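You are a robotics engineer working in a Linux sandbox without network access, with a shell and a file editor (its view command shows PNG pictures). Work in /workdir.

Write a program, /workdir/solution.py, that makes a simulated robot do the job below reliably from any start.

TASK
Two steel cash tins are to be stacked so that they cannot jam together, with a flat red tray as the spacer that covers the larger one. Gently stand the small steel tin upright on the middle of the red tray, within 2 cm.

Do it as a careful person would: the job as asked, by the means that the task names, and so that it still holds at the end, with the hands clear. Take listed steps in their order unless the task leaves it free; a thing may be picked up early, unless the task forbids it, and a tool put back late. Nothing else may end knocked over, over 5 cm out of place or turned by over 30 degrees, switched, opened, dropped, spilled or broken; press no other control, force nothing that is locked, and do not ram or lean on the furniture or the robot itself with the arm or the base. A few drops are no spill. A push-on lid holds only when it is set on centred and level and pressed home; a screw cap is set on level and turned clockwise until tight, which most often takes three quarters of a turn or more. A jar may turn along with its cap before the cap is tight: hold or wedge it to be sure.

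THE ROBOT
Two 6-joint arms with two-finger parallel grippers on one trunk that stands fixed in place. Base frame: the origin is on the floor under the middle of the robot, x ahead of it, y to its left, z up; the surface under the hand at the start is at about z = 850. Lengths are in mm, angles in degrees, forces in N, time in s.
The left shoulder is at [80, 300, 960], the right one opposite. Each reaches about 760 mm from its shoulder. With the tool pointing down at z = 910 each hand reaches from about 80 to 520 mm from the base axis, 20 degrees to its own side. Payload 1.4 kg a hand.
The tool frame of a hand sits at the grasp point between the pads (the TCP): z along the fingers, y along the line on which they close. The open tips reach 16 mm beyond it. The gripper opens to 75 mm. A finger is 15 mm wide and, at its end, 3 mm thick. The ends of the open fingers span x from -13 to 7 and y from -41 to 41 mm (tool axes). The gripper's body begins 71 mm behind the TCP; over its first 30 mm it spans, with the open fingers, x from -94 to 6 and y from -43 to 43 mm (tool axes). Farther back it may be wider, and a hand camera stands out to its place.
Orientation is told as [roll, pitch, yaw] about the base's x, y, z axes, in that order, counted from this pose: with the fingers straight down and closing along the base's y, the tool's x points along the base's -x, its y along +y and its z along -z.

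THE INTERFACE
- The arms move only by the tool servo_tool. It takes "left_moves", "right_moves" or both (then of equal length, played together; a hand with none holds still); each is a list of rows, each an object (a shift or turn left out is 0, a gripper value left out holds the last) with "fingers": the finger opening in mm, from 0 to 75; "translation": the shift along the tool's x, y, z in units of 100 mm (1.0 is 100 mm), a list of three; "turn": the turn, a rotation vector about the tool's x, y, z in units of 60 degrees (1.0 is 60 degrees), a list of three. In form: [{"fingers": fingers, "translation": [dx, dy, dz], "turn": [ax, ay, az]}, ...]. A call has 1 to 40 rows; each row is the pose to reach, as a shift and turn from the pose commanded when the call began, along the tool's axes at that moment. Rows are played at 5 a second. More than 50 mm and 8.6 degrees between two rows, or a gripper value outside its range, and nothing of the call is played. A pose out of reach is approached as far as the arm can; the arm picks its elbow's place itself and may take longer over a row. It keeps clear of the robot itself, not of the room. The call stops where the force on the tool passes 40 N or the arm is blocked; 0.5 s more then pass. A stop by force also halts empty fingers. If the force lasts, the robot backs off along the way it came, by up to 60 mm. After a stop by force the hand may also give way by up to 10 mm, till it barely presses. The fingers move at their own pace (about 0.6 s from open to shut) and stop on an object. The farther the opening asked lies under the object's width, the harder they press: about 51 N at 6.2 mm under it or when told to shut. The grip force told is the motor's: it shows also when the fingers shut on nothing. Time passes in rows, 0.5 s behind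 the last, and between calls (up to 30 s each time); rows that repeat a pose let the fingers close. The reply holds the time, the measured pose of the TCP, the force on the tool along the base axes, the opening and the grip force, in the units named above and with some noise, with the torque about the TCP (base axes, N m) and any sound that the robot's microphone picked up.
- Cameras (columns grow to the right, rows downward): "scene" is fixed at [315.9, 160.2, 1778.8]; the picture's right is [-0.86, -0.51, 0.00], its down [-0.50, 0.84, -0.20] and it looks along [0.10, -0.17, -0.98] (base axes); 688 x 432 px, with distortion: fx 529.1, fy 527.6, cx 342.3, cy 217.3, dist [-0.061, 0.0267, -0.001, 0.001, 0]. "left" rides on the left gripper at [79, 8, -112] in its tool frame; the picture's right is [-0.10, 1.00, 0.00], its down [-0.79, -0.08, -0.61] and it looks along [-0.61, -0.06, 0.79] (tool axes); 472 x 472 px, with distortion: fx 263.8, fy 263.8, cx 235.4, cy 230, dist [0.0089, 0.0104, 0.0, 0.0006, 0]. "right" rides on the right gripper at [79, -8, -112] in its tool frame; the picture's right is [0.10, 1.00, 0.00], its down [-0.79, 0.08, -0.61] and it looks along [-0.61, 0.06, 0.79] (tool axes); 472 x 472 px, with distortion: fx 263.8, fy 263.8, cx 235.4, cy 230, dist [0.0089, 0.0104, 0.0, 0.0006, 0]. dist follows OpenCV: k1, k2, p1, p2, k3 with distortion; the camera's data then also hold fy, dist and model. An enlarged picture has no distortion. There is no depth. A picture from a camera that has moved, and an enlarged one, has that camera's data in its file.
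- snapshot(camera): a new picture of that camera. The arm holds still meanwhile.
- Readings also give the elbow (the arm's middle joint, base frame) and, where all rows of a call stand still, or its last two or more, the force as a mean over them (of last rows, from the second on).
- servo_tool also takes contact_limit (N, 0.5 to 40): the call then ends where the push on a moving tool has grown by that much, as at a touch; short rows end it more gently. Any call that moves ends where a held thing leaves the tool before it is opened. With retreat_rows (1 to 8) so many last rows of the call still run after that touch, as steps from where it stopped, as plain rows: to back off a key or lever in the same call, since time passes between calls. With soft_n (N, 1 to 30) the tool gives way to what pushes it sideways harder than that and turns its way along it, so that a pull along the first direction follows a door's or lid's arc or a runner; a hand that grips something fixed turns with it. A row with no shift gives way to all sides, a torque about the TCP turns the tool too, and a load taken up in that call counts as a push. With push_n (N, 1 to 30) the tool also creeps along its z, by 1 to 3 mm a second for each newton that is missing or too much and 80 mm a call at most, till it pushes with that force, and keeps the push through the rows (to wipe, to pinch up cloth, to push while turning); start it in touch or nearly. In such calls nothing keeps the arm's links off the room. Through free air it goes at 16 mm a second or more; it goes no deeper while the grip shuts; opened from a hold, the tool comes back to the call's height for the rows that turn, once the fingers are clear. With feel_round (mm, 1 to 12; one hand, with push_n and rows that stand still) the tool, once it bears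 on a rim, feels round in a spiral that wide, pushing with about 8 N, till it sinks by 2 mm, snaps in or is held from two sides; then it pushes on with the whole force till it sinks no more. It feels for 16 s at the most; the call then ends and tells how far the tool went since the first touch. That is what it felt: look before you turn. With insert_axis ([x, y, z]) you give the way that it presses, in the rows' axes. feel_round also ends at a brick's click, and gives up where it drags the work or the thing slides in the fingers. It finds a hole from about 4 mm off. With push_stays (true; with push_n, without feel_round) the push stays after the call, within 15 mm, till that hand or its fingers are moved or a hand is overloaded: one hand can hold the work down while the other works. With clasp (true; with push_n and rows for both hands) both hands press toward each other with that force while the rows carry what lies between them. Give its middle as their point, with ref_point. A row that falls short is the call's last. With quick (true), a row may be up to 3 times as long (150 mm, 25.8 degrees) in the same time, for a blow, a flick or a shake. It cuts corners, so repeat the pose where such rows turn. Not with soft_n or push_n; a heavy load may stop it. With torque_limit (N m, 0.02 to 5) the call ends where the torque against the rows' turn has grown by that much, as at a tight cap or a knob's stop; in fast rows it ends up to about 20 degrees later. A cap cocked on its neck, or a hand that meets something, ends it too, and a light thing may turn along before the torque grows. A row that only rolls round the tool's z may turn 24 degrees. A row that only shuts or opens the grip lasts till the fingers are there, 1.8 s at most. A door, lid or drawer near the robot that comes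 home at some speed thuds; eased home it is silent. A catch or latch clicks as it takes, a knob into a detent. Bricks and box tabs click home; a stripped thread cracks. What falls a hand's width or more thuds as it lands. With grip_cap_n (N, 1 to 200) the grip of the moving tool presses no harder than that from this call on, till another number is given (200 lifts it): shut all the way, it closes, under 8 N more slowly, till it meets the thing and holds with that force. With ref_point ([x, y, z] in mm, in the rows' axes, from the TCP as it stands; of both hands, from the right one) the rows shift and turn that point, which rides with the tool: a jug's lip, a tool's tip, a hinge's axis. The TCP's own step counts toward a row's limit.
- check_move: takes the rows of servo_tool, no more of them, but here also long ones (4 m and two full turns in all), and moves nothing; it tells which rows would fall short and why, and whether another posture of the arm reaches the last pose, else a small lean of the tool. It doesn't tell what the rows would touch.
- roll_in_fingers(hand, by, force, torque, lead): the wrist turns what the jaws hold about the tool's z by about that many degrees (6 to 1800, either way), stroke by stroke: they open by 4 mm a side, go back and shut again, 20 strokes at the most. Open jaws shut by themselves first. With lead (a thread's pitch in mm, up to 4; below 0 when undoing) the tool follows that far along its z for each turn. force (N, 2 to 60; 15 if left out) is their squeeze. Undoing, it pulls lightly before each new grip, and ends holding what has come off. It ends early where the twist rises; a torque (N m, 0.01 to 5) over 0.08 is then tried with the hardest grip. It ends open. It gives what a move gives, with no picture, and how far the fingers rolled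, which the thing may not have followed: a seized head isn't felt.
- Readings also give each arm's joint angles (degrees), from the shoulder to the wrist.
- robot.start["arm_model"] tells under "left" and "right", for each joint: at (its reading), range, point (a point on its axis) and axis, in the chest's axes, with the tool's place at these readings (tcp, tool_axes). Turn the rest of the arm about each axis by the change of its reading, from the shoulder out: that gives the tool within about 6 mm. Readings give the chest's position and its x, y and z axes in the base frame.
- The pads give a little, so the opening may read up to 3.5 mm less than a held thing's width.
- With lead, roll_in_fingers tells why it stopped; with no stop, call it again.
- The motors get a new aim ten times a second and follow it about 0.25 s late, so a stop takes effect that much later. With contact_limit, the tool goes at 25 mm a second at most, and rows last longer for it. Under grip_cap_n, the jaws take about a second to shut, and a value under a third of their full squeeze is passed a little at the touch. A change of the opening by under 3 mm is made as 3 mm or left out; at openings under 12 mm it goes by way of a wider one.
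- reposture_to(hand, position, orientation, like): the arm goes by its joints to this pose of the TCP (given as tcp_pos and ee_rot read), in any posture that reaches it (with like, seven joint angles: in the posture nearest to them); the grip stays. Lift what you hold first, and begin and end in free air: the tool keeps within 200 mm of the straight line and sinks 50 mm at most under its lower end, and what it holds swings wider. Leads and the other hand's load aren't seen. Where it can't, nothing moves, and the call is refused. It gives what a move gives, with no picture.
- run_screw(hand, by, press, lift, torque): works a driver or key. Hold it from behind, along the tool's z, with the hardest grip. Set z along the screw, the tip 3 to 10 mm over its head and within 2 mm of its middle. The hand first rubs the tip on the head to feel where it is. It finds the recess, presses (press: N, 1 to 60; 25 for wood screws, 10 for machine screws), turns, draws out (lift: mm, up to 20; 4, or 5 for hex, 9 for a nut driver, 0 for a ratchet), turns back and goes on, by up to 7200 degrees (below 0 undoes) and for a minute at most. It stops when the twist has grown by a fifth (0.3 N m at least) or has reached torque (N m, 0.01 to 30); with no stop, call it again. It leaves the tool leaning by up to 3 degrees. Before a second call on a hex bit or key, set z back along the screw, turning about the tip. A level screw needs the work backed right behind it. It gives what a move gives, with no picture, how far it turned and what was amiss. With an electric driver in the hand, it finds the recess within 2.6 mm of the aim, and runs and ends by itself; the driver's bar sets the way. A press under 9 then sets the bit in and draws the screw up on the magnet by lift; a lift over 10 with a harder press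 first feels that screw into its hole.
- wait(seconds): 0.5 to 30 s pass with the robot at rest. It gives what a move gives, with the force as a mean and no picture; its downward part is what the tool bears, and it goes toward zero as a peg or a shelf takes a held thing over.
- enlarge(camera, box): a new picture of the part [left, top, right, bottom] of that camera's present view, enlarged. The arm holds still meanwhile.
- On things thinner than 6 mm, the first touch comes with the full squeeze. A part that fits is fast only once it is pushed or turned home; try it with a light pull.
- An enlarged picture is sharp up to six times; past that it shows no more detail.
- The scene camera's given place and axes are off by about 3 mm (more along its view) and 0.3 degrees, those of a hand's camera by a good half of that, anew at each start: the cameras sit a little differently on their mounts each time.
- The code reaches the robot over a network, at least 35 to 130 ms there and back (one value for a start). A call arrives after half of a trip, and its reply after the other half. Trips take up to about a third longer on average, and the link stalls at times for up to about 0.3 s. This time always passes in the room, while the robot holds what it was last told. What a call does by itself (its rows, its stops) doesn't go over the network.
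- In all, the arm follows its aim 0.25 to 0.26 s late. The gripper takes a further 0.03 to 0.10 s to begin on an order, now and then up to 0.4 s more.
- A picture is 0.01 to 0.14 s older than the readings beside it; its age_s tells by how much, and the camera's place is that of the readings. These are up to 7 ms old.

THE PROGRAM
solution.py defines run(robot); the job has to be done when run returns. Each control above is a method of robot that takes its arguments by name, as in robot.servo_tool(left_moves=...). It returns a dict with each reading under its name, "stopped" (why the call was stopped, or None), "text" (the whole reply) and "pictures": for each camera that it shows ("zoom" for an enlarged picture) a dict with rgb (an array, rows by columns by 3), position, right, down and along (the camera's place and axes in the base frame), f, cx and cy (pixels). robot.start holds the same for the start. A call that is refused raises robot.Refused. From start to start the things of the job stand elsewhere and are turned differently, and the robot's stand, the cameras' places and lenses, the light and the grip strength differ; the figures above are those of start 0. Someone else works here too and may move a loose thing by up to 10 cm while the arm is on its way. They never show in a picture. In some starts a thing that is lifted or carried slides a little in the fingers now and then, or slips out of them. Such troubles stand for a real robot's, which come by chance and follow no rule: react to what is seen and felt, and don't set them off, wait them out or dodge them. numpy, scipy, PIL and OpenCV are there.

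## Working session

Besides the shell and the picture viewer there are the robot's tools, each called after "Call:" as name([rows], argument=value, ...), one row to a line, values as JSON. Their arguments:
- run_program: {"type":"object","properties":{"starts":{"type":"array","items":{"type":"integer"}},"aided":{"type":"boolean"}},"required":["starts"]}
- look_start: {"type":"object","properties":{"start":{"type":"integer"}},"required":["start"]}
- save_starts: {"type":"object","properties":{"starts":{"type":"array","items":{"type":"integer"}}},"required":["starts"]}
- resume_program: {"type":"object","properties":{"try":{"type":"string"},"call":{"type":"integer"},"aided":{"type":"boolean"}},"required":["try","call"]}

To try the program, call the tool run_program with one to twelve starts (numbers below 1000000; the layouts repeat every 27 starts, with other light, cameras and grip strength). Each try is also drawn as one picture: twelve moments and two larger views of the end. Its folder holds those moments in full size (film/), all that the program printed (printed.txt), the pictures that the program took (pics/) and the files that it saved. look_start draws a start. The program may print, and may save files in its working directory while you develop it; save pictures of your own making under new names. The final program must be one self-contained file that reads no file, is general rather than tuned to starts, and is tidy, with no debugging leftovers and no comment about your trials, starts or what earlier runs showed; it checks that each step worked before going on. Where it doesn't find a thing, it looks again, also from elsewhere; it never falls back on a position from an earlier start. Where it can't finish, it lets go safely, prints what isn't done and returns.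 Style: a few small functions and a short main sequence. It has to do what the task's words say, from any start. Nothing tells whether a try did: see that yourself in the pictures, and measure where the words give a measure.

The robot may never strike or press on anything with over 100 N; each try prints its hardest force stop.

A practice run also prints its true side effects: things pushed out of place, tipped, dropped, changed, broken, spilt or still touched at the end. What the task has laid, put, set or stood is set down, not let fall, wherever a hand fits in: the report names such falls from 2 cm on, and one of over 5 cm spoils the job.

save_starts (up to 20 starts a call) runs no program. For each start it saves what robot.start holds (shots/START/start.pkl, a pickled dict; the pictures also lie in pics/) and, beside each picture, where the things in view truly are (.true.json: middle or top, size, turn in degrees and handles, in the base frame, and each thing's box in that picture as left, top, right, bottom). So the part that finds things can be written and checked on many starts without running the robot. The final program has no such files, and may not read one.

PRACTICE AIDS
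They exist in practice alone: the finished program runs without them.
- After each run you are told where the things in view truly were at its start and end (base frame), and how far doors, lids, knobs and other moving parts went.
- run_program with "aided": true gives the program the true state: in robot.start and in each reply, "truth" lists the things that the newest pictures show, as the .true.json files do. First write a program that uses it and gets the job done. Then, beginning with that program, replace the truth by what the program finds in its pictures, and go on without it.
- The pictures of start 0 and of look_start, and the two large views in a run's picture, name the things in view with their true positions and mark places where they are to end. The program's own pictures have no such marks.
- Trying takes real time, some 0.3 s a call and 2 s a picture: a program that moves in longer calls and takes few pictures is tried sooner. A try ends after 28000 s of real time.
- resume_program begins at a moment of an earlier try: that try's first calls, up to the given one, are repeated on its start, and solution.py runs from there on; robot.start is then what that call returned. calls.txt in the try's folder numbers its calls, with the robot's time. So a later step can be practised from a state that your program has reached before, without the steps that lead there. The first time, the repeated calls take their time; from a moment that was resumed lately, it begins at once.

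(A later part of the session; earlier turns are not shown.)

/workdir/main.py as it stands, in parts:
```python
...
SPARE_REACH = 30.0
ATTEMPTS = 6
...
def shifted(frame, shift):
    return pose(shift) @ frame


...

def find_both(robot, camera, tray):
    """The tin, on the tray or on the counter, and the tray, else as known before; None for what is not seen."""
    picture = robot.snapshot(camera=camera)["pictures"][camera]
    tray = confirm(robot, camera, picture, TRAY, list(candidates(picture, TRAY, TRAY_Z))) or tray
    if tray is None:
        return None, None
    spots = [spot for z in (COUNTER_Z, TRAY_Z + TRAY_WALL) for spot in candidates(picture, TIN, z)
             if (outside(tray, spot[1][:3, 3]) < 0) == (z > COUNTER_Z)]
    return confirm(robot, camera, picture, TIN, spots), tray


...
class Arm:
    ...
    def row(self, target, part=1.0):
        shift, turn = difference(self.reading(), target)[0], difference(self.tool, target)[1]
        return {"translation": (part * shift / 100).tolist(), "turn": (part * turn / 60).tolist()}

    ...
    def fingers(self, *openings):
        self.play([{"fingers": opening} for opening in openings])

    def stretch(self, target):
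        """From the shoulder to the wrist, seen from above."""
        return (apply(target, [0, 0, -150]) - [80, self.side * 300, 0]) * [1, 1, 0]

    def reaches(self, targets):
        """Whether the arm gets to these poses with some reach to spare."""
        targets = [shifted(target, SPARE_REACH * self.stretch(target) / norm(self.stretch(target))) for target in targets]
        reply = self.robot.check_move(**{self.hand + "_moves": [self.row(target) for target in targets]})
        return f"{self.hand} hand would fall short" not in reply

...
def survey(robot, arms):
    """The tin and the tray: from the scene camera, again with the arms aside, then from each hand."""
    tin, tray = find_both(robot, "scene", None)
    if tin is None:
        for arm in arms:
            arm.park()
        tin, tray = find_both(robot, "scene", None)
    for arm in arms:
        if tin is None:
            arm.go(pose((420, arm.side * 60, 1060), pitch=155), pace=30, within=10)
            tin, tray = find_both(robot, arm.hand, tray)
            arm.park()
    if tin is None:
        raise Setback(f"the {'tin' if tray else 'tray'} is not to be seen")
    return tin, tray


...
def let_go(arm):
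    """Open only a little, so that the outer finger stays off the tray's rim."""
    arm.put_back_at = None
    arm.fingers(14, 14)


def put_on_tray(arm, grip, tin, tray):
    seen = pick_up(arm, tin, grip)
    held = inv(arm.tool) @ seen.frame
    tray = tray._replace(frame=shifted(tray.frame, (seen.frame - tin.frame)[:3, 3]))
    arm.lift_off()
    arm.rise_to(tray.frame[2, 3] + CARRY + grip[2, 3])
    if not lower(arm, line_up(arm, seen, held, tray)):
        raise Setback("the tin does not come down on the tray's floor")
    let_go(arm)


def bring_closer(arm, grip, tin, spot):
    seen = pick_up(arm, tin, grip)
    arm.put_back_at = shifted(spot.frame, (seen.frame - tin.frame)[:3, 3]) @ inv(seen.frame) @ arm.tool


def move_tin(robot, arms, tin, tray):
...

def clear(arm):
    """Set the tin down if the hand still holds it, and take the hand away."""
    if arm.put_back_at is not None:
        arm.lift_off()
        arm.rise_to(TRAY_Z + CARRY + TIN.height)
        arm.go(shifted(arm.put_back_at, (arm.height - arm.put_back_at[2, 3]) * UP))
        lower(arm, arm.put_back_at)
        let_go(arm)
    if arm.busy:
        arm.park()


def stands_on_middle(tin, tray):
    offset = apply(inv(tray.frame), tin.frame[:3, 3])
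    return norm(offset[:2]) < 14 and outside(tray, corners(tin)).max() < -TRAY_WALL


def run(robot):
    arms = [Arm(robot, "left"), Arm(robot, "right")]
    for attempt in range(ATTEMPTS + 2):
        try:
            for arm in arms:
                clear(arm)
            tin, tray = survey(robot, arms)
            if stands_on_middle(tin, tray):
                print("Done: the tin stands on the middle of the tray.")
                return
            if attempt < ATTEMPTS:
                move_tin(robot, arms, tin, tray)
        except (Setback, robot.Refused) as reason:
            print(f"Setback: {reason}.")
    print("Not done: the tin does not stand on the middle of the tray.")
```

```bash
cd /workdir && python - <<'EOF'
s=open('main.py').read()
s=s.replace("arm.fingers(14, 14)","arm.fingers(12.5, 12.5)")
s=s.replace('''def find_both(robot, camera, tray):
    """The tin, on the tray or on the counter, and the tray, else as known before; None for what is not seen."""''','''def find_both(robot, camera, tray=None):
    """The tin, on the tray or on the counter, and the tray, which may be known already; None for what is missing."""''')
s=s.replace('find_both(robot, "scene", None)','find_both(robot, "scene")')
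s=s.replace('''def put_on_tray(arm, grip, tin, tray):
''','''def put_on_tray(arm, grip, tin, tray):
    """Pick the tin up, line it up over the tray and stand it there."""
''')
s=s.replace('''def bring_closer(arm, grip, tin, spot):
''','''def bring_closer(arm, grip, tin, spot):
    """Pick the tin up and set it down at the spot."""
''')
s=s.replace('''(seen.frame - tin.frame)[:3, 3]) @ inv(seen.frame) @ arm.tool
''','''(seen.frame - tin.frame)[:3, 3]) @ inv(seen.frame) @ arm.tool
    clear(arm)
''')
# clear() belongs with the other hand steps
a=s.index('def clear(arm):'); b=s.index('def stands_on_middle')
blk=s[a:b]; s=s[:a]+s[b:]
s=s.replace('def put_on_tray(',blk+'def put_on_tray(')
s=s.replace('''    for attempt in range(ATTEMPTS + 2):
''','''    for attempt in range(ATTEMPTS + 2):  # the last two rounds only let go and look
''')
open('main.py','w').write(s)
EOF
awk 'length>120{print FILENAME": "FNR": "length}' main.py; python -m pyflakes main.py 2>&1 | head; sed -n '268,300p;395,580p' main.py; cp main.py solution.py; grep -n -E 'open\(|pickle|truth|start [0-9]' solution.py
```

```text
main.py: 379: 122
python3.13: No module named pyflakes
            found, best = thing._replace(frame=shifted(frame, ray / ray[2] * (spot - frame)[2, 3])), score
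    return found


def bare_spots(robot, tin, tray):
    """The tin as it would stand beside the tray, wherever the scene camera shows bare counter."""
    picture = robot.snapshot(camera="scene")["pictures"]["scene"]
    plain = np.float32(norm(edge_field(picture["rgb"], TIN), axis=-1) < 0.9)
    patch = np.dstack(np.meshgrid(np.arange(-50, 50, CELL), np.arange(-60, 60, CELL), 0))
    x, y = tray.frame[:2, 3]
    for back, aside in product((40, 80, 0), np.sign(tin.frame[1, 3] - y) * np.array([155, 185])):
        spot = tin._replace(frame=pose((x - back, y + aside, COUNTER_Z), yaw_of(tray.frame)))
        points = apply(spot.frame, patch)
        if np.maximum(sample(plain, project(picture, points)), outside(tin, points) < 25).mean() > 0.992:
            yield spot


def find_both(robot, camera, tray=None):
    """The tin, on the tray or on the counter, and the tray, which may be known already; None for what is missing."""
    picture = robot.snapshot(camera=camera)["pictures"][camera]
    tray = confirm(robot, camera, picture, TRAY, list(candidates(picture, TRAY, TRAY_Z))) or tray
    if tray is None:
        return None, None
    spots = [spot for z in (COUNTER_Z, TRAY_Z + TRAY_WALL) for spot in candidates(picture, TIN, z)
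             if (outside(tray, spot[1][:3, 3]) < 0) == (z > COUNTER_Z)]
    return confirm(robot, camera, picture, TIN, spots), tray


# ---------------------------------------------------------------- the arms

class Arm:
    """One arm. Its pose is the reading, turned by the lean that its camera has measured."""


    def level(self, thing):
        """Learn the hand's lean from a thing that stands level; gives the thing with the lean taken out."""
        before, upright = self.tool, np.eye(4)
        upright[:3, :3] = Rotation.from_rotvec(np.cross(thing.frame[:3, 2], UP)).as_matrix()
        self.lean = upright @ self.lean
        return thing._replace(frame=self.tool @ inv(before) @ thing.frame)

    def park(self):
        """Up and out of the tin, then back to the arm's own side."""
        self.lift_off()
        self.fingers(OPENING)
        self.rise_to(975)
        self.go(pose((310, self.side * 330, 1000), pitch=180 - TILT), pace=30, within=40)
        self.busy = False


# ---------------------------------------------------------------- the job

def survey(robot, arms):
    """The tin and the tray: from the scene camera, again with the arms aside, then from each hand."""
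    tin, tray = find_both(robot, "scene")
    if tin is None:
        for arm in arms:
            arm.park()
        tin, tray = find_both(robot, "scene")
    for arm in arms:
        if tin is None:
            arm.go(pose((420, arm.side * 60, 1060), pitch=155), pace=30, within=10)
            tin, tray = find_both(robot, arm.hand, tray)
            arm.park()
    if tin is None:
        raise Setback(f"the {'tin' if tray else 'tray'} is not to be seen")
    return tin, tray


def choose_grip(arms, tin, goal, tray):
    """The arm, its grip in the tin's frame and the facings of tin and goal that reach best, or None."""
    options = []
    for arm, side, start, end in product(arms, (1, -1), facings(tin), facings(goal)):
        wall = side * (start.width / 2 - 1.5)
        finger = wall + side * (OPENING / 2 + 5)
        low_parts = apply(start.frame, [[20, finger, 0], [-25, finger, 0], [-135, wall, 0]])
        if start.frame[2, 3] < TRAY_Z and np.any(outside(tray, low_parts) < [8, 8, 30]):
            continue
        # The slight roll presses the tin's far side down; the other way the pinch would flick it up.
        grip = pose((0, wall, TIN.height - GRIP_DEPTH), roll=2 * side) @ pose(pitch=180 - TILT)
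        frames = start.frame, end.frame
        stretch = max(norm(arm.stretch(frame @ grip)) for frame in frames)
        options.append((stretch + sum(abs(yaw_of(frame)) for frame in frames), arm, grip, start, end))
    for _, arm, grip, start, end in sorted(options, key=lambda option: option[0]):
        if arm.reaches([thing.frame @ pose(offset) @ grip for thing in (start, end) for offset in (STAND_OFF, 5 * UP)]):
            return arm, grip, start, end
    return None


def pick_up(arm, tin, grip):
    """Home in on the tin's wall and pinch it; gives the tin as the hand last saw it."""
    arm.rise_to(965)
    arm.fingers(OPENING)
    stations = (STAND_OFF, 25, 20, ROUGH), ((-10, 0, 42), 15, 5, CLOSE), ((0, 0, 0), 8, 3.5, CLOSE)
    for offset, pace, within, sigma in stations:
        for _ in range(3):
            arm.go(tin.frame @ pose(offset) @ grip, pace, within * 0.6)
            tin = arm.level(arm.see(arm.look(), tin, sigma))
            miss = norm(difference(arm.tool, tin.frame @ pose(offset) @ grip)[0])
            if miss < within:
                break
        if miss > within + 5:
            raise Setback("the hand does not line up with the tin")
    arm.fingers(20, 12, 12, 0, 0)
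    if arm.width < 0.7:
        raise Setback("the fingers missed the tin's wall")
    arm.put_back_at = arm.tool
    return tin


def line_up(arm, tin, held, tray):
    """Carry the tin to just over the tray's middle; gives the tool's pose for standing it there."""
    stations = ((-45, 0, CARRY), 16, 9, ROUGH), ((-CREEP, 0, 22), 10, 4, CLOSE / [1, 1, 2, 2, 2, 2])
    for offset, pace, within, sigma in stations:
        for _ in range(3):
            arm.go(tray.frame @ pose(offset) @ inv(held), pace, within * 0.7)
            picture = arm.look()
            tin = arm.see(picture, tin._replace(frame=arm.tool @ held), IN_HAND)
            held = inv(arm.tool) @ tin.frame
            tray = arm.level(arm.see(picture, tray, sigma, hidden=tin))
            shift, turn = difference(arm.tool @ held, tray.frame @ pose(offset))
            if norm(shift) < within and norm(turn) < 4:
                break
    return tray.frame @ pose((-CREEP, 0, TRAY_WALL)) @ inv(held)


def lower(arm, resting):
    """Lower in short steps until the hand stops following; tells whether that is at the resting pose."""
    lag, gap, borne = 0.0, arm.height - resting[2, 3], False
    while lag < (4 if borne else 35):
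        step = np.clip(gap / 3, 3, 6)
        course = shifted(resting, gap * UP) if gap > 3 and lag < 12 else arm.tool
        arm.move(shifted(course, -step * UP), pace=3)
        sunk = resting[2, 3] + gap - arm.height
        gap -= sunk
        lag = lag + step - sunk if sunk < 1.5 else 0.0
        borne = gap < 4 or (gap < 18 and arm.push > 6)
    if lag > 12:
        # Take the push off, or the hand would plunge as the fingers open.
        arm.move(shifted(arm.tool, (lag - 8) * UP))
    return gap < 4


def let_go(arm):
    """Open only a little, so that the outer finger stays off the tray's rim."""
    arm.put_back_at = None
    arm.fingers(12.5, 12.5)


def clear(arm):
    """Set the tin down if the hand still holds it, and take the hand away."""
    if arm.put_back_at is not None:
        arm.lift_off()
        arm.rise_to(TRAY_Z + CARRY + TIN.height)
        arm.go(shifted(arm.put_back_at, (arm.height - arm.put_back_at[2, 3]) * UP))
        lower(arm, arm.put_back_at)
        let_go(arm)
    if arm.busy:
        arm.park()


def put_on_tray(arm, grip, tin, tray):
    """Pick the tin up, line it up over the tray and stand it there."""
    seen = pick_up(arm, tin, grip)
    held = inv(arm.tool) @ seen.frame
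    tray = tray._replace(frame=shifted(tray.frame, (seen.frame - tin.frame)[:3, 3]))
    arm.lift_off()
    arm.rise_to(tray.frame[2, 3] + CARRY + grip[2, 3])
    if not lower(arm, line_up(arm, seen, held, tray)):
        raise Setback("the tin does not come down on the tray's floor")
    let_go(arm)


def bring_closer(arm, grip, tin, spot):
    """Pick the tin up and set it down at the spot."""
    seen = pick_up(arm, tin, grip)
    arm.put_back_at = shifted(spot.frame, (seen.frame - tin.frame)[:3, 3]) @ inv(seen.frame) @ arm.tool
    clear(arm)


def move_tin(robot, arms, tin, tray):
    """Onto the tray; if no hand reaches both, first to a spot on the counter for the other hand."""
    if plan := choose_grip(arms, tin, tray, tray):
        return put_on_tray(*plan)
    for spot in bare_spots(robot, tin, tray):
        if choose_grip(arms, spot, tray, tray) and (plan := choose_grip(arms, tin, spot, tray)):
            return bring_closer(*plan)
    raise Setback("no hand reaches the tin")


def stands_on_middle(tin, tray):
    offset = apply(inv(tray.frame), tin.frame[:3, 3])
    return norm(offset[:2]) < 14 and outside(tray, corners(tin)).max() < -TRAY_WALL


def run(robot):
    arms = [Arm(robot, "left"), Arm(robot, "right")]
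    for attempt in range(ATTEMPTS + 2):  # the last two rounds only let go and look
        try:
            for arm in arms:
                clear(arm)
            tin, tray = survey(robot, arms)
            if stands_on_middle(tin, tray):
                print("Done: the tin stands on the middle of the tray.")
                return
            if attempt < ATTEMPTS:
                move_tin(robot, arms, tin, tray)
        except (Setback, robot.Refused) as reason:
            print(f"Setback: {reason}.")
    print("Not done: the tin does not stand on the middle of the tray.")
```

```bash
cd /workdir && python - <<'EOF'
s=open('main.py').read()
old='''        targets = [shifted(target, SPARE_REACH * self.stretch(target) / norm(self.stretch(target))) for target in targets]
        reply = self.robot.check_move(**{self.hand + "_moves": [self.row(target) for target in targets]})
'''
new='''        outward = [self.stretch(target) / norm(self.stretch(target)) for target in targets]
        rows = [self.row(shifted(target, SPARE_REACH * way)) for target, way in zip(targets, outward)]
        reply = self.robot.check_move(**{self.hand + "_moves": rows})
'''
assert old in s
open('main.py','w').write(s.replace(old,new))
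EOF
cp main.py solution.py && python -c "import solution" && md5sum solution.py
```

```text
e901b649eb63d0daa0d8f6951d9464ad  solution.py
```

Call:
run_program(starts=[54000,54001,54002,54003,54004,54005,54006,54007,54008])

```text
start 54000: the program ran to its end; ended at 62 s after 47 calls; force stops 0; side effects: none; picture: runs/030_start54000/film.png
truly, at the start (base frame, mm): cash tin middle [510.0, -90.0, 867.0], turned -90.0 degrees; cash tray middle [550.0, 100.0, 890.0], turned 0.0 degrees; coin middle [526.0, -116.0, 855.0], turned -118.0 degrees; hand vacuum middle [620.0, -359.0, 926.0], turned -85.0 degrees; coin middle [526.0, -90.0, 855.0], turned 8.0 degrees; cash tin middle [550.0, 100.0, 867.0], turned -90.0 degrees; humidifier dial middle [665.0, 285.0, 900.0], turned to 0.0 degrees (shut 0.0, open 120.0); coin middle [526.0, -64.0, 855.0], turned -136.0 degrees; dusters drawer middle [530.0, 136.0, 695.0], slid to 0.0 (shut 0.0, open 336.0); hand vacuum power button middle [627.0, -439.0, 1002.0], slid to -0.0 (shut 0.0, open 2.0); filling jug middle [707.0, 492.0, 920.0], turned 110.0 degrees; humidifier middle [770.0, 320.0, 945.0], turned -90.0 degrees; humidifier lid middle [763.0, 320.0, 1048.0], turned to -0.0 degrees (shut 0.0, open 100.0); bin bags drawer middle [530.0, 136.0, 515.0], slid to 0.0 (shut 0.0, open 336.0); kitchen scale tare button middle [714.0, -5.0, 869.0], slid to -0.0 (shut 0.0, open 2.0); cleaners cupboard door middle [406.0, -369.0, 448.0], turned to 0.0 degrees (shut 0.0, open 100.0)
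truly, at the end (base frame, mm): cash tin middle [553.0, 99.0, 905.0], turned -90.0 degrees; cash tray middle [550.0, 100.0, 890.0], turned 0.0 degrees; hand vacuum middle [620.0, -359.0, 926.0], turned -85.0 degrees; hand vacuum power button middle [627.0, -439.0, 1002.0], slid to -0.0 (shut 0.0, open 2.0); coin middle [569.0, 124.0, 893.0], turned -137.0 degrees; coin middle [569.0, 99.0, 893.0], turned 7.0 degrees; humidifier dial middle [665.0, 285.0, 900.0], turned to 0.0 degrees (shut 0.0, open 120.0); coin middle [569.0, 73.0, 893.0], turned -119.0 degrees; dusters drawer middle [530.0, 136.0, 695.0], slid to 0.0 (shut 0.0, open 336.0); kitchen scale tare button middle [714.0, -5.0, 869.0], slid to -0.0 (shut 0.0, open 2.0); filling jug middle [707.0, 492.0, 920.0], turned 110.0 degrees; cleaners cupboard door middle [406.0, -369.0, 448.0], turned to 0.0 degrees (shut 0.0, open 100.0)
truly, parts that move: humidifier dial turns from 0 (shut) to 120 (open) degrees: 0 at the start, 0 to 0 on the way, 0 at the end; dusters drawer slides from 0 (shut) to 336 (open) mm: 0 at the start, 0 to 0 on the way, 0 at the end; hand vacuum power button slides from 0 (shut) to 2 (open) mm: -0 at the start, -0 to -0 on the way, -0 at the end; humidifier lid turns from 0 (shut) to 100 (open) degrees: -0 at the start, -0 to -0 on the way, -0 at the end; bin bags drawer slides from 0 (shut) to 336 (open) mm: 0 at the start, 0 to 0 on the way, 0 at the end; kitchen scale tare button slides from 0 (shut) to 2 (open) mm: -0 at the start, -0 to -0 on the way, -0 at the end; cleaners cupboard door turns from 0 (shut) to 100 (open) degrees: 0 at the start, 0 to 0 on the way, 0 at the end
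Done: the tin stands on the middle of the tray.

start 54001: the program ran to its end; ended at 58 s after 46 calls; force stops 0; side effects: none; picture: runs/030_start54001/film.png
truly, at the start (base frame, mm): cash tin middle [510.0, 10.0, 867.0], turned -90.0 degrees; cash tray middle [550.0, 200.0, 890.0], turned 0.0 degrees; cash tin middle [550.0, 200.0, 867.0], turned -90.0 degrees; hand vacuum middle [620.0, -259.0, 926.0], turned -85.0 degrees; dusters drawer middle [530.0, 236.0, 695.0], slid to 0.0 (shut 0.0, open 336.0); hand vacuum power button middle [627.0, -339.0, 1002.0], slid to -0.0 (shut 0.0, open 2.0); humidifier dial middle [665.0, 385.0, 900.0], turned to 0.0 degrees (shut 0.0, open 120.0); coin middle [526.0, 36.0, 855.0], turned -136.0 degrees; coin middle [526.0, -16.0, 855.0], turned -118.0 degrees; coin middle [526.0, 10.0, 855.0], turned 8.0 degrees; kitchen scale tare button middle [714.0, 95.0, 869.0], slid to -0.0 (shut 0.0, open 2.0); humidifier middle [770.0, 420.0, 945.0], turned -90.0 degrees; bin bags drawer middle [530.0, 236.0, 515.0], slid to 0.0 (shut 0.0, open 336.0); humidifier lid middle [763.0, 420.0, 1048.0], turned to -0.0 degrees (shut 0.0, open 100.0); filling jug middle [707.0, 592.0, 920.0], turned 110.0 degrees; kitchen scale middle [800.0, 150.0, 859.0], turned -90.0 degrees
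truly, at the end (base frame, mm): cash tin middle [550.0, 200.0, 905.0], turned -91.0 degrees; cash tray middle [550.0, 200.0, 890.0], turned 0.0 degrees; hand vacuum middle [620.0, -259.0, 926.0], turned -85.0 degrees; hand vacuum power button middle [627.0, -339.0, 1002.0], slid to -0.0 (shut 0.0, open 2.0); coin middle [564.0, 214.0, 893.0], turned -142.0 degrees; coin middle [553.0, 174.0, 894.0], turned -126.0 degrees; cash tin middle [550.0, 200.0, 867.0], turned -90.0 degrees; coin middle [562.0, 177.0, 893.0], turned -5.0 degrees; humidifier dial middle [665.0, 385.0, 900.0], turned to 0.0 degrees (shut 0.0, open 120.0); dusters drawer middle [530.0, 236.0, 695.0], slid to 0.0 (shut 0.0, open 336.0); cleaners cupboard door middle [406.0, -269.0, 448.0], turned to 0.0 degrees (shut 0.0, open 100.0)
truly, parts that move: dusters drawer slides from 0 (shut) to 336 (open) mm: 0 at the start, 0 to 0 on the way, 0 at the end; hand vacuum power button slides from 0 (shut) to 2 (open) mm: -0 at the start, -0 to -0 on the way, -0 at the end; humidifier dial turns from 0 (shut) to 120 (open) degrees: 0 at the start, 0 to 0 on the way, 0 at the end; kitchen scale tare button slides from 0 (shut) to 2 (open) mm: -0 at the start, -0 to -0 on the way, -0 at the end; bin bags drawer slides from 0 (shut) to 336 (open) mm: 0 at the start, 0 to 0 on the way, 0 at the end; humidifier lid turns from 0 (shut) to 100 (open) degrees: -0 at the start, -0 to -0 on the way, -0 at the end; cleaners cupboard door turns from 0 (shut) to 100 (open) degrees: 0 at the start, 0 to 0 on the way, 0 at the end
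Done: the tin stands on the middle of the tray.

start 54002: the program ran to its end; ended at 61 s after 47 calls; force stops 0; side effects: none; picture: runs/030_start54002/film.png
truly, at the start (base frame, mm): cash tin middle [510.0, -90.0, 867.0], turned -90.0 degrees; cash tray middle [550.0, 100.0, 890.0], turned 0.0 degrees; coin middle [526.0, -116.0, 855.0], turned -118.0 degrees; hand vacuum middle [620.0, -359.0, 926.0], turned -85.0 degrees; coin middle [526.0, -90.0, 855.0], turned 8.0 degrees; cash tin middle [550.0, 100.0, 867.0], turned -90.0 degrees; humidifier dial middle [665.0, 285.0, 900.0], turned to 0.0 degrees (shut 0.0, open 120.0); coin middle [526.0, -64.0, 855.0], turned -136.0 degrees; dusters drawer middle [530.0, 136.0, 695.0], slid to 0.0 (shut 0.0, open 336.0); hand vacuum power button middle [627.0, -439.0, 1002.0], slid to -0.0 (shut 0.0, open 2.0); filling jug middle [707.0, 492.0, 920.0], turned 110.0 degrees; humidifier middle [770.0, 320.0, 945.0], turned -90.0 degrees; humidifier lid middle [763.0, 320.0, 1048.0], turned to -0.0 degrees (shut 0.0, open 100.0); bin bags drawer middle [530.0, 136.0, 515.0], slid to 0.0 (shut 0.0, open 336.0); kitchen scale tare button middle [714.0, -5.0, 869.0], slid to -0.0 (shut 0.0, open 2.0); cleaners cupboard door middle [406.0, -369.0, 448.0], turned to 0.0 degrees (shut 0.0, open 100.0)
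truly, at the end (base frame, mm): cash tin middle [553.0, 99.0, 905.0], turned -91.0 degrees; cash tray middle [550.0, 100.0, 890.0], turned 0.0 degrees; hand vacuum middle [620.0, -359.0, 926.0], turned -85.0 degrees; hand vacuum power button middle [627.0, -439.0, 1002.0], slid to -0.0 (shut 0.0, open 2.0); coin middle [569.0, 125.0, 893.0], turned -137.0 degrees; coin middle [568.0, 99.0, 893.0], turned 7.0 degrees; humidifier dial middle [665.0, 285.0, 900.0], turned to 0.0 degrees (shut 0.0, open 120.0); coin middle [567.0, 71.0, 893.0], turned -120.0 degrees; dusters drawer middle [530.0, 136.0, 695.0], slid to 0.0 (shut 0.0, open 336.0); kitchen scale tare button middle [714.0, -5.0, 869.0], slid to -0.0 (shut 0.0, open 2.0); filling jug middle [707.0, 492.0, 920.0], turned 110.0 degrees; cleaners cupboard door middle [406.0, -369.0, 448.0], turned to 0.0 degrees (shut 0.0, open 100.0)
truly, parts that move: humidifier dial turns from 0 (shut) to 120 (open) degrees: 0 at the start, 0 to 0 on the way, 0 at the end; dusters drawer slides from 0 (shut) to 336 (open) mm: 0 at the start, 0 to 0 on the way, 0 at the end; hand vacuum power button slides from 0 (shut) to 2 (open) mm: -0 at the start, -0 to -0 on the way, -0 at the end; humidifier lid turns from 0 (shut) to 100 (open) degrees: -0 at the start, -0 to -0 on the way, -0 at the end; bin bags drawer slides from 0 (shut) to 336 (open) mm: 0 at the start, 0 to 0 on the way, 0 at the end; kitchen scale tare button slides from 0 (shut) to 2 (open) mm: -0 at the start, -0 to -0 on the way, -0 at the end; cleaners cupboard door turns from 0 (shut) to 100 (open) degrees: 0 at the start, 0 to 0 on the way, 0 at the end
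Done: the tin stands on the middle of the tray.

start 54003: the program ran to its end; ended at 58 s after 44 calls; force stops 0; side effects: none; picture: runs/030_start54003/film.png
truly, at the start (base frame, mm): cash tin middle [510.0, -90.0, 867.0], turned -90.0 degrees; cash tray middle [550.0, 100.0, 890.0], turned 0.0 degrees; coin middle [526.0, -116.0, 855.0], turned -118.0 degrees; hand vacuum middle [620.0, -359.0, 926.0], turned -85.0 degrees; coin middle [526.0, -90.0, 855.0], turned 8.0 degrees; cash tin middle [550.0, 100.0, 867.0], turned -90.0 degrees; coin middle [526.0, -64.0, 855.0], turned -136.0 degrees; humidifier dial middle [665.0, 285.0, 900.0], turned to 0.0 degrees (shut 0.0, open 120.0); dusters drawer middle [530.0, 136.0, 695.0], slid to 0.0 (shut 0.0, open 336.0); filling jug middle [707.0, 492.0, 920.0], turned 110.0 degrees; humidifier middle [770.0, 320.0, 945.0], turned -90.0 degrees; humidifier lid middle [763.0, 320.0, 1048.0], turned to -0.0 degrees (shut 0.0, open 100.0); bin bags drawer middle [530.0, 136.0, 515.0], slid to 0.0 (shut 0.0, open 336.0); kitchen scale tare button middle [714.0, -5.0, 869.0], slid to -0.0 (shut 0.0, open 2.0); cleaners cupboard door middle [406.0, -369.0, 448.0], turned to 0.0 degrees (shut 0.0, open 100.0)
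truly, at the end (base frame, mm): cash tin middle [552.0, 99.0, 905.0], turned -90.0 degrees; cash tray middle [550.0, 100.0, 890.0], turned 0.0 degrees; hand vacuum middle [620.0, -359.0, 926.0], turned -85.0 degrees; coin middle [567.0, 125.0, 893.0], turned -136.0 degrees; coin middle [567.0, 99.0, 893.0], turned 8.0 degrees; humidifier dial middle [665.0, 285.0, 900.0], turned to 0.0 degrees (shut 0.0, open 120.0); coin middle [568.0, 72.0, 893.0], turned -118.0 degrees; kitchen scale tare button middle [714.0, -5.0, 869.0], slid to -0.0 (shut 0.0, open 2.0); dusters drawer middle [530.0, 136.0, 695.0], slid to 0.0 (shut 0.0, open 336.0); cleaners cupboard door middle [406.0, -369.0, 448.0], turned to 0.0 degrees (shut 0.0, open 100.0); filling jug middle [707.0, 492.0, 920.0], turned 110.0 degrees
truly, parts that move: humidifier dial turns from 0 (shut) to 120 (open) degrees: 0 at the start, 0 to 0 on the way, 0 at the end; dusters drawer slides from 0 (shut) to 336 (open) mm: 0 at the start, 0 to 0 on the way, 0 at the end; humidifier lid turns from 0 (shut) to 100 (open) degrees: -0 at the start, -0 to -0 on the way, -0 at the end; bin bags drawer slides from 0 (shut) to 336 (open) mm: 0 at the start, 0 to 0 on the way, 0 at the end; kitchen scale tare button slides from 0 (shut) to 2 (open) mm: -0 at the start, -0 to -0 on the way, -0 at the end; cleaners cupboard door turns from 0 (shut) to 100 (open) degrees: 0 at the start, 0 to 0 on the way, 0 at the end
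Done: the tin stands on the middle of the tray.

start 54004: the program ran to its end; ended at 61 s after 45 calls; force stops 0; side effects: none; picture: runs/030_start54004/film.png
truly, at the start (base frame, mm): cash tin middle [510.0, -90.0, 867.0], turned -90.0 degrees; cash tray middle [550.0, 100.0, 890.0], turned 0.0 degrees; coin middle [526.0, -116.0, 855.0], turned -118.0 degrees; hand vacuum middle [620.0, -359.0, 926.0], turned -85.0 degrees; coin middle [526.0, -90.0, 855.0], turned 8.0 degrees; cash tin middle [550.0, 100.0, 867.0], turned -90.0 degrees; coin middle [526.0, -64.0, 855.0], turned -136.0 degrees; dusters drawer middle [530.0, 136.0, 695.0], slid to 0.0 (shut 0.0, open 336.0); hand vacuum power button middle [627.0, -439.0, 1002.0], slid to -0.0 (shut 0.0, open 2.0); filling jug middle [707.0, 492.0, 920.0], turned 110.0 degrees; humidifier middle [770.0, 320.0, 945.0], turned -90.0 degrees; bin bags drawer middle [530.0, 136.0, 515.0], slid to 0.0 (shut 0.0, open 336.0); kitchen scale tare button middle [714.0, -5.0, 869.0], slid to -0.0 (shut 0.0, open 2.0); cleaners cupboard door middle [406.0, -369.0, 448.0], turned to 0.0 degrees (shut 0.0, open 100.0)
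truly, at the end (base frame, mm): cash tin middle [552.0, 99.0, 905.0], turned -90.0 degrees; cash tray middle [550.0, 100.0, 890.0], turned 0.0 degrees; hand vacuum middle [620.0, -359.0, 926.0], turned -85.0 degrees; hand vacuum power button middle [627.0, -439.0, 1002.0], slid to -0.0 (shut 0.0, open 2.0); coin middle [568.0, 124.0, 893.0], turned -136.0 degrees; coin middle [568.0, 98.0, 893.0], turned 8.0 degrees; humidifier dial middle [665.0, 285.0, 900.0], turned to 0.0 degrees (shut 0.0, open 120.0); coin middle [568.0, 73.0, 893.0], turned -118.0 degrees; dusters drawer middle [530.0, 136.0, 695.0], slid to 0.0 (shut 0.0, open 336.0); kitchen scale tare button middle [714.0, -5.0, 869.0], slid to -0.0 (shut 0.0, open 2.0); cleaners cupboard door middle [406.0, -369.0, 448.0], turned to 0.0 degrees (shut 0.0, open 100.0)
truly, parts that move: dusters drawer slides from 0 (shut) to 336 (open) mm: 0 at the start, 0 to 0 on the way, 0 at the end; hand vacuum power button slides from 0 (shut) to 2 (open) mm: -0 at the start, -0 to -0 on the way, -0 at the end; bin bags drawer slides from 0 (shut) to 336 (open) mm: 0 at the start, 0 to 0 on the way, 0 at the end; kitchen scale tare button slides from 0 (shut) to 2 (open) mm: -0 at the start, -0 to -0 on the way, -0 at the end; cleaners cupboard door turns from 0 (shut) to 100 (open) degrees: 0 at the start, 0 to 0 on the way, 0 at the end; humidifier dial turns from 0 (shut) to 120 (open) degrees: 0 at the start, 0 to 0 on the way, 0 at the end; humidifier lid turns from 0 (shut) to 100 (open) degrees: -0 at the start, -0 to -0 on the way, -0 at the end
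Done: the tin stands on the middle of the tray.

start 54005: the program ran to its end; ended at 64 s after 48 calls; force stops 0; side effects: none; picture: runs/030_start54005/film.png
truly, at the start (base frame, mm): cash tin middle [510.0, -90.0, 867.0], turned -90.0 degrees; cash tray middle [550.0, 100.0, 890.0], turned 0.0 degrees; coin middle [526.0, -116.0, 855.0], turned -118.0 degrees; hand vacuum middle [620.0, -359.0, 926.0], turned -85.0 degrees; coin middle [526.0, -90.0, 855.0], turned 8.0 degrees; cash tin middle [550.0, 100.0, 867.0], turned -90.0 degrees; humidifier dial middle [665.0, 285.0, 900.0], turned to 0.0 degrees (shut 0.0, open 120.0); coin middle [526.0, -64.0, 855.0], turned -136.0 degrees; dusters drawer middle [530.0, 136.0, 695.0], slid to 0.0 (shut 0.0, open 336.0); hand vacuum power button middle [627.0, -439.0, 1002.0], slid to -0.0 (shut 0.0, open 2.0); filling jug middle [707.0, 492.0, 920.0], turned 110.0 degrees; humidifier middle [770.0, 320.0, 945.0], turned -90.0 degrees; humidifier lid middle [763.0, 320.0, 1048.0], turned to -0.0 degrees (shut 0.0, open 100.0); bin bags drawer middle [530.0, 136.0, 515.0], slid to 0.0 (shut 0.0, open 336.0); kitchen scale tare button middle [714.0, -5.0, 869.0], slid to -0.0 (shut 0.0, open 2.0); cleaners cupboard door middle [406.0, -369.0, 448.0], turned to 0.0 degrees (shut 0.0, open 100.0)
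truly, at the end (base frame, mm): cash tin middle [553.0, 100.0, 905.0], turned -90.0 degrees; cash tray middle [550.0, 100.0, 890.0], turned 0.0 degrees; hand vacuum middle [620.0, -359.0, 926.0], turned -85.0 degrees; hand vacuum power button middle [627.0, -439.0, 1002.0], slid to -0.0 (shut 0.0, open 2.0); coin middle [569.0, 125.0, 893.0], turned -136.0 degrees; cash tin middle [550.0, 100.0, 867.0], turned -90.0 degrees; coin middle [569.0, 99.0, 893.0], turned 7.0 degrees; humidifier dial middle [665.0, 285.0, 900.0], turned to 0.0 degrees (shut 0.0, open 120.0); coin middle [569.0, 74.0, 893.0], turned -119.0 degrees; dusters drawer middle [530.0, 136.0, 695.0], slid to 0.0 (shut 0.0, open 336.0); kitchen scale tare button middle [714.0, -5.0, 869.0], slid to -0.0 (shut 0.0, open 2.0); filling jug middle [707.0, 492.0, 920.0], turned 110.0 degrees; cleaners cupboard door middle [406.0, -369.0, 448.0], turned to 0.0 degrees (shut 0.0, open 100.0)
truly, parts that move: humidifier dial turns from 0 (shut) to 120 (open) degrees: 0 at the start, 0 to 0 on the way, 0 at the end; dusters drawer slides from 0 (shut) to 336 (open) mm: 0 at the start, 0 to 0 on the way, 0 at the end; hand vacuum power button slides from 0 (shut) to 2 (open) mm: -0 at the start, -0 to -0 on the way, -0 at the end; humidifier lid turns from 0 (shut) to 100 (open) degrees: -0 at the start, -0 to -0 on the way, -0 at the end; bin bags drawer slides from 0 (shut) to 336 (open) mm: 0 at the start, 0 to 0 on the way, 0 at the end; kitchen scale tare button slides from 0 (shut) to 2 (open) mm: -0 at the start, -0 to -0 on the way, -0 at the end; cleaners cupboard door turns from 0 (shut) to 100 (open) degrees: 0 at the start, 0 to 0 on the way, 0 at the end
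Done: the tin stands on the middle of the tray.

start 54006: the program ran to its end; ended at 63 s after 49 calls; force stops 0; side effects: none; picture: runs/030_start54006/film.png
truly, at the start (base frame, mm): cash tin middle [510.0, -40.0, 867.0], turned -90.0 degrees; cash tray middle [550.0, 150.0, 890.0], turned 0.0 degrees; cash tin middle [550.0, 150.0, 867.0], turned -90.0 degrees; hand vacuum middle [620.0, -309.0, 926.0], turned -85.0 degrees; dusters drawer middle [530.0, 186.0, 695.0], slid to 0.0 (shut 0.0, open 336.0); coin middle [526.0, -66.0, 855.0], turned -118.0 degrees; humidifier dial middle [665.0, 335.0, 900.0], turned to 0.0 degrees (shut 0.0, open 120.0); hand vacuum power button middle [627.0, -389.0, 1002.0], slid to -0.0 (shut 0.0, open 2.0); coin middle [526.0, -40.0, 855.0], turned 8.0 degrees; coin middle [526.0, -14.0, 855.0], turned -136.0 degrees; humidifier middle [770.0, 370.0, 945.0], turned -90.0 degrees; filling jug middle [707.0, 542.0, 920.0], turned 110.0 degrees; humidifier lid middle [763.0, 370.0, 1048.0], turned to -0.0 degrees (shut 0.0, open 100.0); kitchen scale tare button middle [714.0, 45.0, 869.0], slid to -0.0 (shut 0.0, open 2.0); bin bags drawer middle [530.0, 186.0, 515.0], slid to 0.0 (shut 0.0, open 336.0); cleaners cupboard door middle [406.0, -319.0, 448.0], turned to 0.0 degrees (shut 0.0, open 100.0)
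truly, at the end (base frame, mm): cash tin middle [554.0, 149.0, 905.0], turned -91.0 degrees; cash tray middle [550.0, 150.0, 890.0], turned 0.0 degrees; hand vacuum middle [620.0, -309.0, 926.0], turned -85.0 degrees; hand vacuum power button middle [627.0, -389.0, 1002.0], slid to -0.0 (shut 0.0, open 2.0); coin middle [570.0, 175.0, 893.0], turned -137.0 degrees; cash tin middle [550.0, 150.0, 867.0], turned -90.0 degrees; coin middle [570.0, 149.0, 893.0], turned 7.0 degrees; coin middle [569.0, 123.0, 893.0], turned -120.0 degrees; humidifier dial middle [665.0, 335.0, 900.0], turned to 0.0 degrees (shut 0.0, open 120.0); dusters drawer middle [530.0, 186.0, 695.0], slid to 0.0 (shut 0.0, open 336.0); cleaners cupboard door middle [406.0, -319.0, 448.0], turned to 0.0 degrees (shut 0.0, open 100.0)
truly, parts that move: dusters drawer slides from 0 (shut) to 336 (open) mm: 0 at the start, 0 to 0 on the way, 0 at the end; humidifier dial turns from 0 (shut) to 120 (open) degrees: 0 at the start, 0 to 0 on the way, 0 at the end; hand vacuum power button slides from 0 (shut) to 2 (open) mm: -0 at the start, -0 to -0 on the way, -0 at the end; humidifier lid turns from 0 (shut) to 100 (open) degrees: -0 at the start, -0 to -0 on the way, -0 at the end; kitchen scale tare button slides from 0 (shut) to 2 (open) mm: -0 at the start, -0 to -0 on the way, -0 at the end; bin bags drawer slides from 0 (shut) to 336 (open) mm: 0 at the start, 0 to 0 on the way, 0 at the end; cleaners cupboard door turns from 0 (shut) to 100 (open) degrees: 0 at the start, 0 to 0 on the way, 0 at the end
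Done: the tin stands on the middle of the tray.

start 54007: the program ran to its end; ended at 59 s after 44 calls; force stops 0; side effects: none; picture: runs/030_start54007/film.png
truly, at the start (base frame, mm): cash tin middle [510.0, -40.0, 867.0], turned -90.0 degrees; cash tray middle [550.0, 150.0, 890.0], turned 0.0 degrees; cash tin middle [550.0, 150.0, 867.0], turned -90.0 degrees; hand vacuum middle [620.0, -309.0, 926.0], turned -85.0 degrees; dusters drawer middle [530.0, 186.0, 695.0], slid to 0.0 (shut 0.0, open 336.0); coin middle [526.0, -66.0, 855.0], turned -118.0 degrees; humidifier dial middle [665.0, 335.0, 900.0], turned to 0.0 degrees (shut 0.0, open 120.0); coin middle [526.0, -40.0, 855.0], turned 8.0 degrees; coin middle [526.0, -14.0, 855.0], turned -136.0 degrees; humidifier middle [770.0, 370.0, 945.0], turned -90.0 degrees; filling jug middle [707.0, 542.0, 920.0], turned 110.0 degrees; humidifier lid middle [763.0, 370.0, 1048.0], turned to -0.0 degrees (shut 0.0, open 100.0); kitchen scale tare button middle [714.0, 45.0, 869.0], slid to -0.0 (shut 0.0, open 2.0); bin bags drawer middle [530.0, 186.0, 515.0], slid to 0.0 (shut 0.0, open 336.0); cleaners cupboard door middle [406.0, -319.0, 448.0], turned to 0.0 degrees (shut 0.0, open 100.0)
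truly, at the end (base frame, mm): cash tin middle [550.0, 149.0, 905.0], turned -90.0 degrees; cash tray middle [550.0, 150.0, 890.0], turned 0.0 degrees; hand vacuum middle [620.0, -309.0, 926.0], turned -85.0 degrees; coin middle [566.0, 176.0, 893.0], turned -137.0 degrees; coin middle [566.0, 149.0, 893.0], turned 7.0 degrees; coin middle [566.0, 124.0, 893.0], turned -119.0 degrees; humidifier dial middle [665.0, 335.0, 900.0], turned to 0.0 degrees (shut 0.0, open 120.0); dusters drawer middle [530.0, 186.0, 695.0], slid to 0.0 (shut 0.0, open 336.0); cleaners cupboard door middle [406.0, -319.0, 448.0], turned to 0.0 degrees (shut 0.0, open 100.0)
truly, parts that move: dusters drawer slides from 0 (shut) to 336 (open) mm: 0 at the start, 0 to 0 on the way, 0 at the end; humidifier dial turns from 0 (shut) to 120 (open) degrees: 0 at the start, 0 to 0 on the way, 0 at the end; humidifier lid turns from 0 (shut) to 100 (open) degrees: -0 at the start, -0 to -0 on the way, -0 at the end; kitchen scale tare button slides from 0 (shut) to 2 (open) mm: -0 at the start, -0 to -0 on the way, -0 at the end; bin bags drawer slides from 0 (shut) to 336 (open) mm: 0 at the start, 0 to 0 on the way, 0 at the end; cleaners cupboard door turns from 0 (shut) to 100 (open) degrees: 0 at the start, 0 to 0 on the way, 0 at the end
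Done: the tin stands on the middle of the tray.

start 54008: the program ran to its end; ended at 60 s after 43 calls; force stops 0; side effects: none; picture: runs/030_start54008/film.png
truly, at the start (base frame, mm): cash tin middle [510.0, -140.0, 867.0], turned -90.0 degrees; cash tray middle [550.0, 50.0, 890.0], turned 0.0 degrees; coin middle [526.0, -166.0, 855.0], turned -118.0 degrees; coin middle [526.0, -140.0, 855.0], turned 8.0 degrees; coin middle [526.0, -114.0, 855.0], turned -136.0 degrees; hand vacuum middle [620.0, -409.0, 926.0], turned -85.0 degrees; humidifier dial middle [665.0, 235.0, 900.0], turned to 0.0 degrees (shut 0.0, open 120.0); cash tin middle [550.0, 50.0, 867.0], turned -90.0 degrees; dusters drawer middle [530.0, 86.0, 695.0], slid to 0.0 (shut 0.0, open 336.0); hand vacuum power button middle [627.0, -489.0, 1002.0], slid to -0.0 (shut 0.0, open 2.0); filling jug middle [707.0, 442.0, 920.0], turned 110.0 degrees; humidifier middle [770.0, 270.0, 945.0], turned -90.0 degrees; kitchen scale tare button middle [714.0, -55.0, 869.0], slid to -0.0 (shut 0.0, open 2.0); humidifier lid middle [763.0, 270.0, 1048.0], turned to -0.0 degrees (shut 0.0, open 100.0)
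truly, at the end (base frame, mm): cash tin middle [551.0, 50.0, 905.0], turned -90.0 degrees; cash tray middle [550.0, 50.0, 890.0], turned 0.0 degrees; humidifier dial middle [665.0, 235.0, 900.0], turned to 0.0 degrees (shut 0.0, open 120.0); coin middle [567.0, 76.0, 893.0], turned -136.0 degrees; cash tin middle [550.0, 50.0, 867.0], turned -90.0 degrees; coin middle [566.0, 52.0, 893.0], turned 8.0 degrees; dusters drawer middle [530.0, 86.0, 695.0], slid to 0.0 (shut 0.0, open 336.0); coin middle [567.0, 25.0, 893.0], turned -120.0 degrees; filling jug middle [707.0, 442.0, 920.0], turned 110.0 degrees; hand vacuum middle [620.0, -409.0, 926.0], turned -85.0 degrees; hand vacuum power button middle [627.0, -489.0, 1002.0], slid to -0.0 (shut 0.0, open 2.0); humidifier middle [770.0, 270.0, 945.0], turned -90.0 degrees; humidifier lid middle [763.0, 270.0, 1048.0], turned to -0.0 degrees (shut 0.0, open 100.0); bin bags drawer middle [530.0, 86.0, 515.0], slid to 0.0 (shut 0.0, open 336.0)
truly, parts that move: humidifier dial turns from 0 (shut) to 120 (open) degrees: 0 at the start, 0 to 0 on the way, 0 at the end; dusters drawer slides from 0 (shut) to 336 (open) mm: 0 at the start, 0 to 0 on the way, 0 at the end; hand vacuum power button slides from 0 (shut) to 2 (open) mm: -0 at the start, -0 to -0 on the way, -0 at the end; kitchen scale tare button slides from 0 (shut) to 2 (open) mm: -0 at the start, -0 to -0 on the way, -0 at the end; humidifier lid turns from 0 (shut) to 100 (open) degrees: -0 at the start, -0 to -0 on the way, -0 at the end; bin bags drawer slides from 0 (shut) to 336 (open) mm: 0 at the start, 0 to 0 on the way, 0 at the end
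Done: the tin stands on the middle of the tray.
```

```bash
cd /workdir && md5sum solution.py main.py && ls runs | tail -3
```

```text
e901b649eb63d0daa0d8f6951d9464ad  solution.py
e901b649eb63d0daa0d8f6951d9464ad  main.py
030_start54006
030_start54007
030_start54008
```

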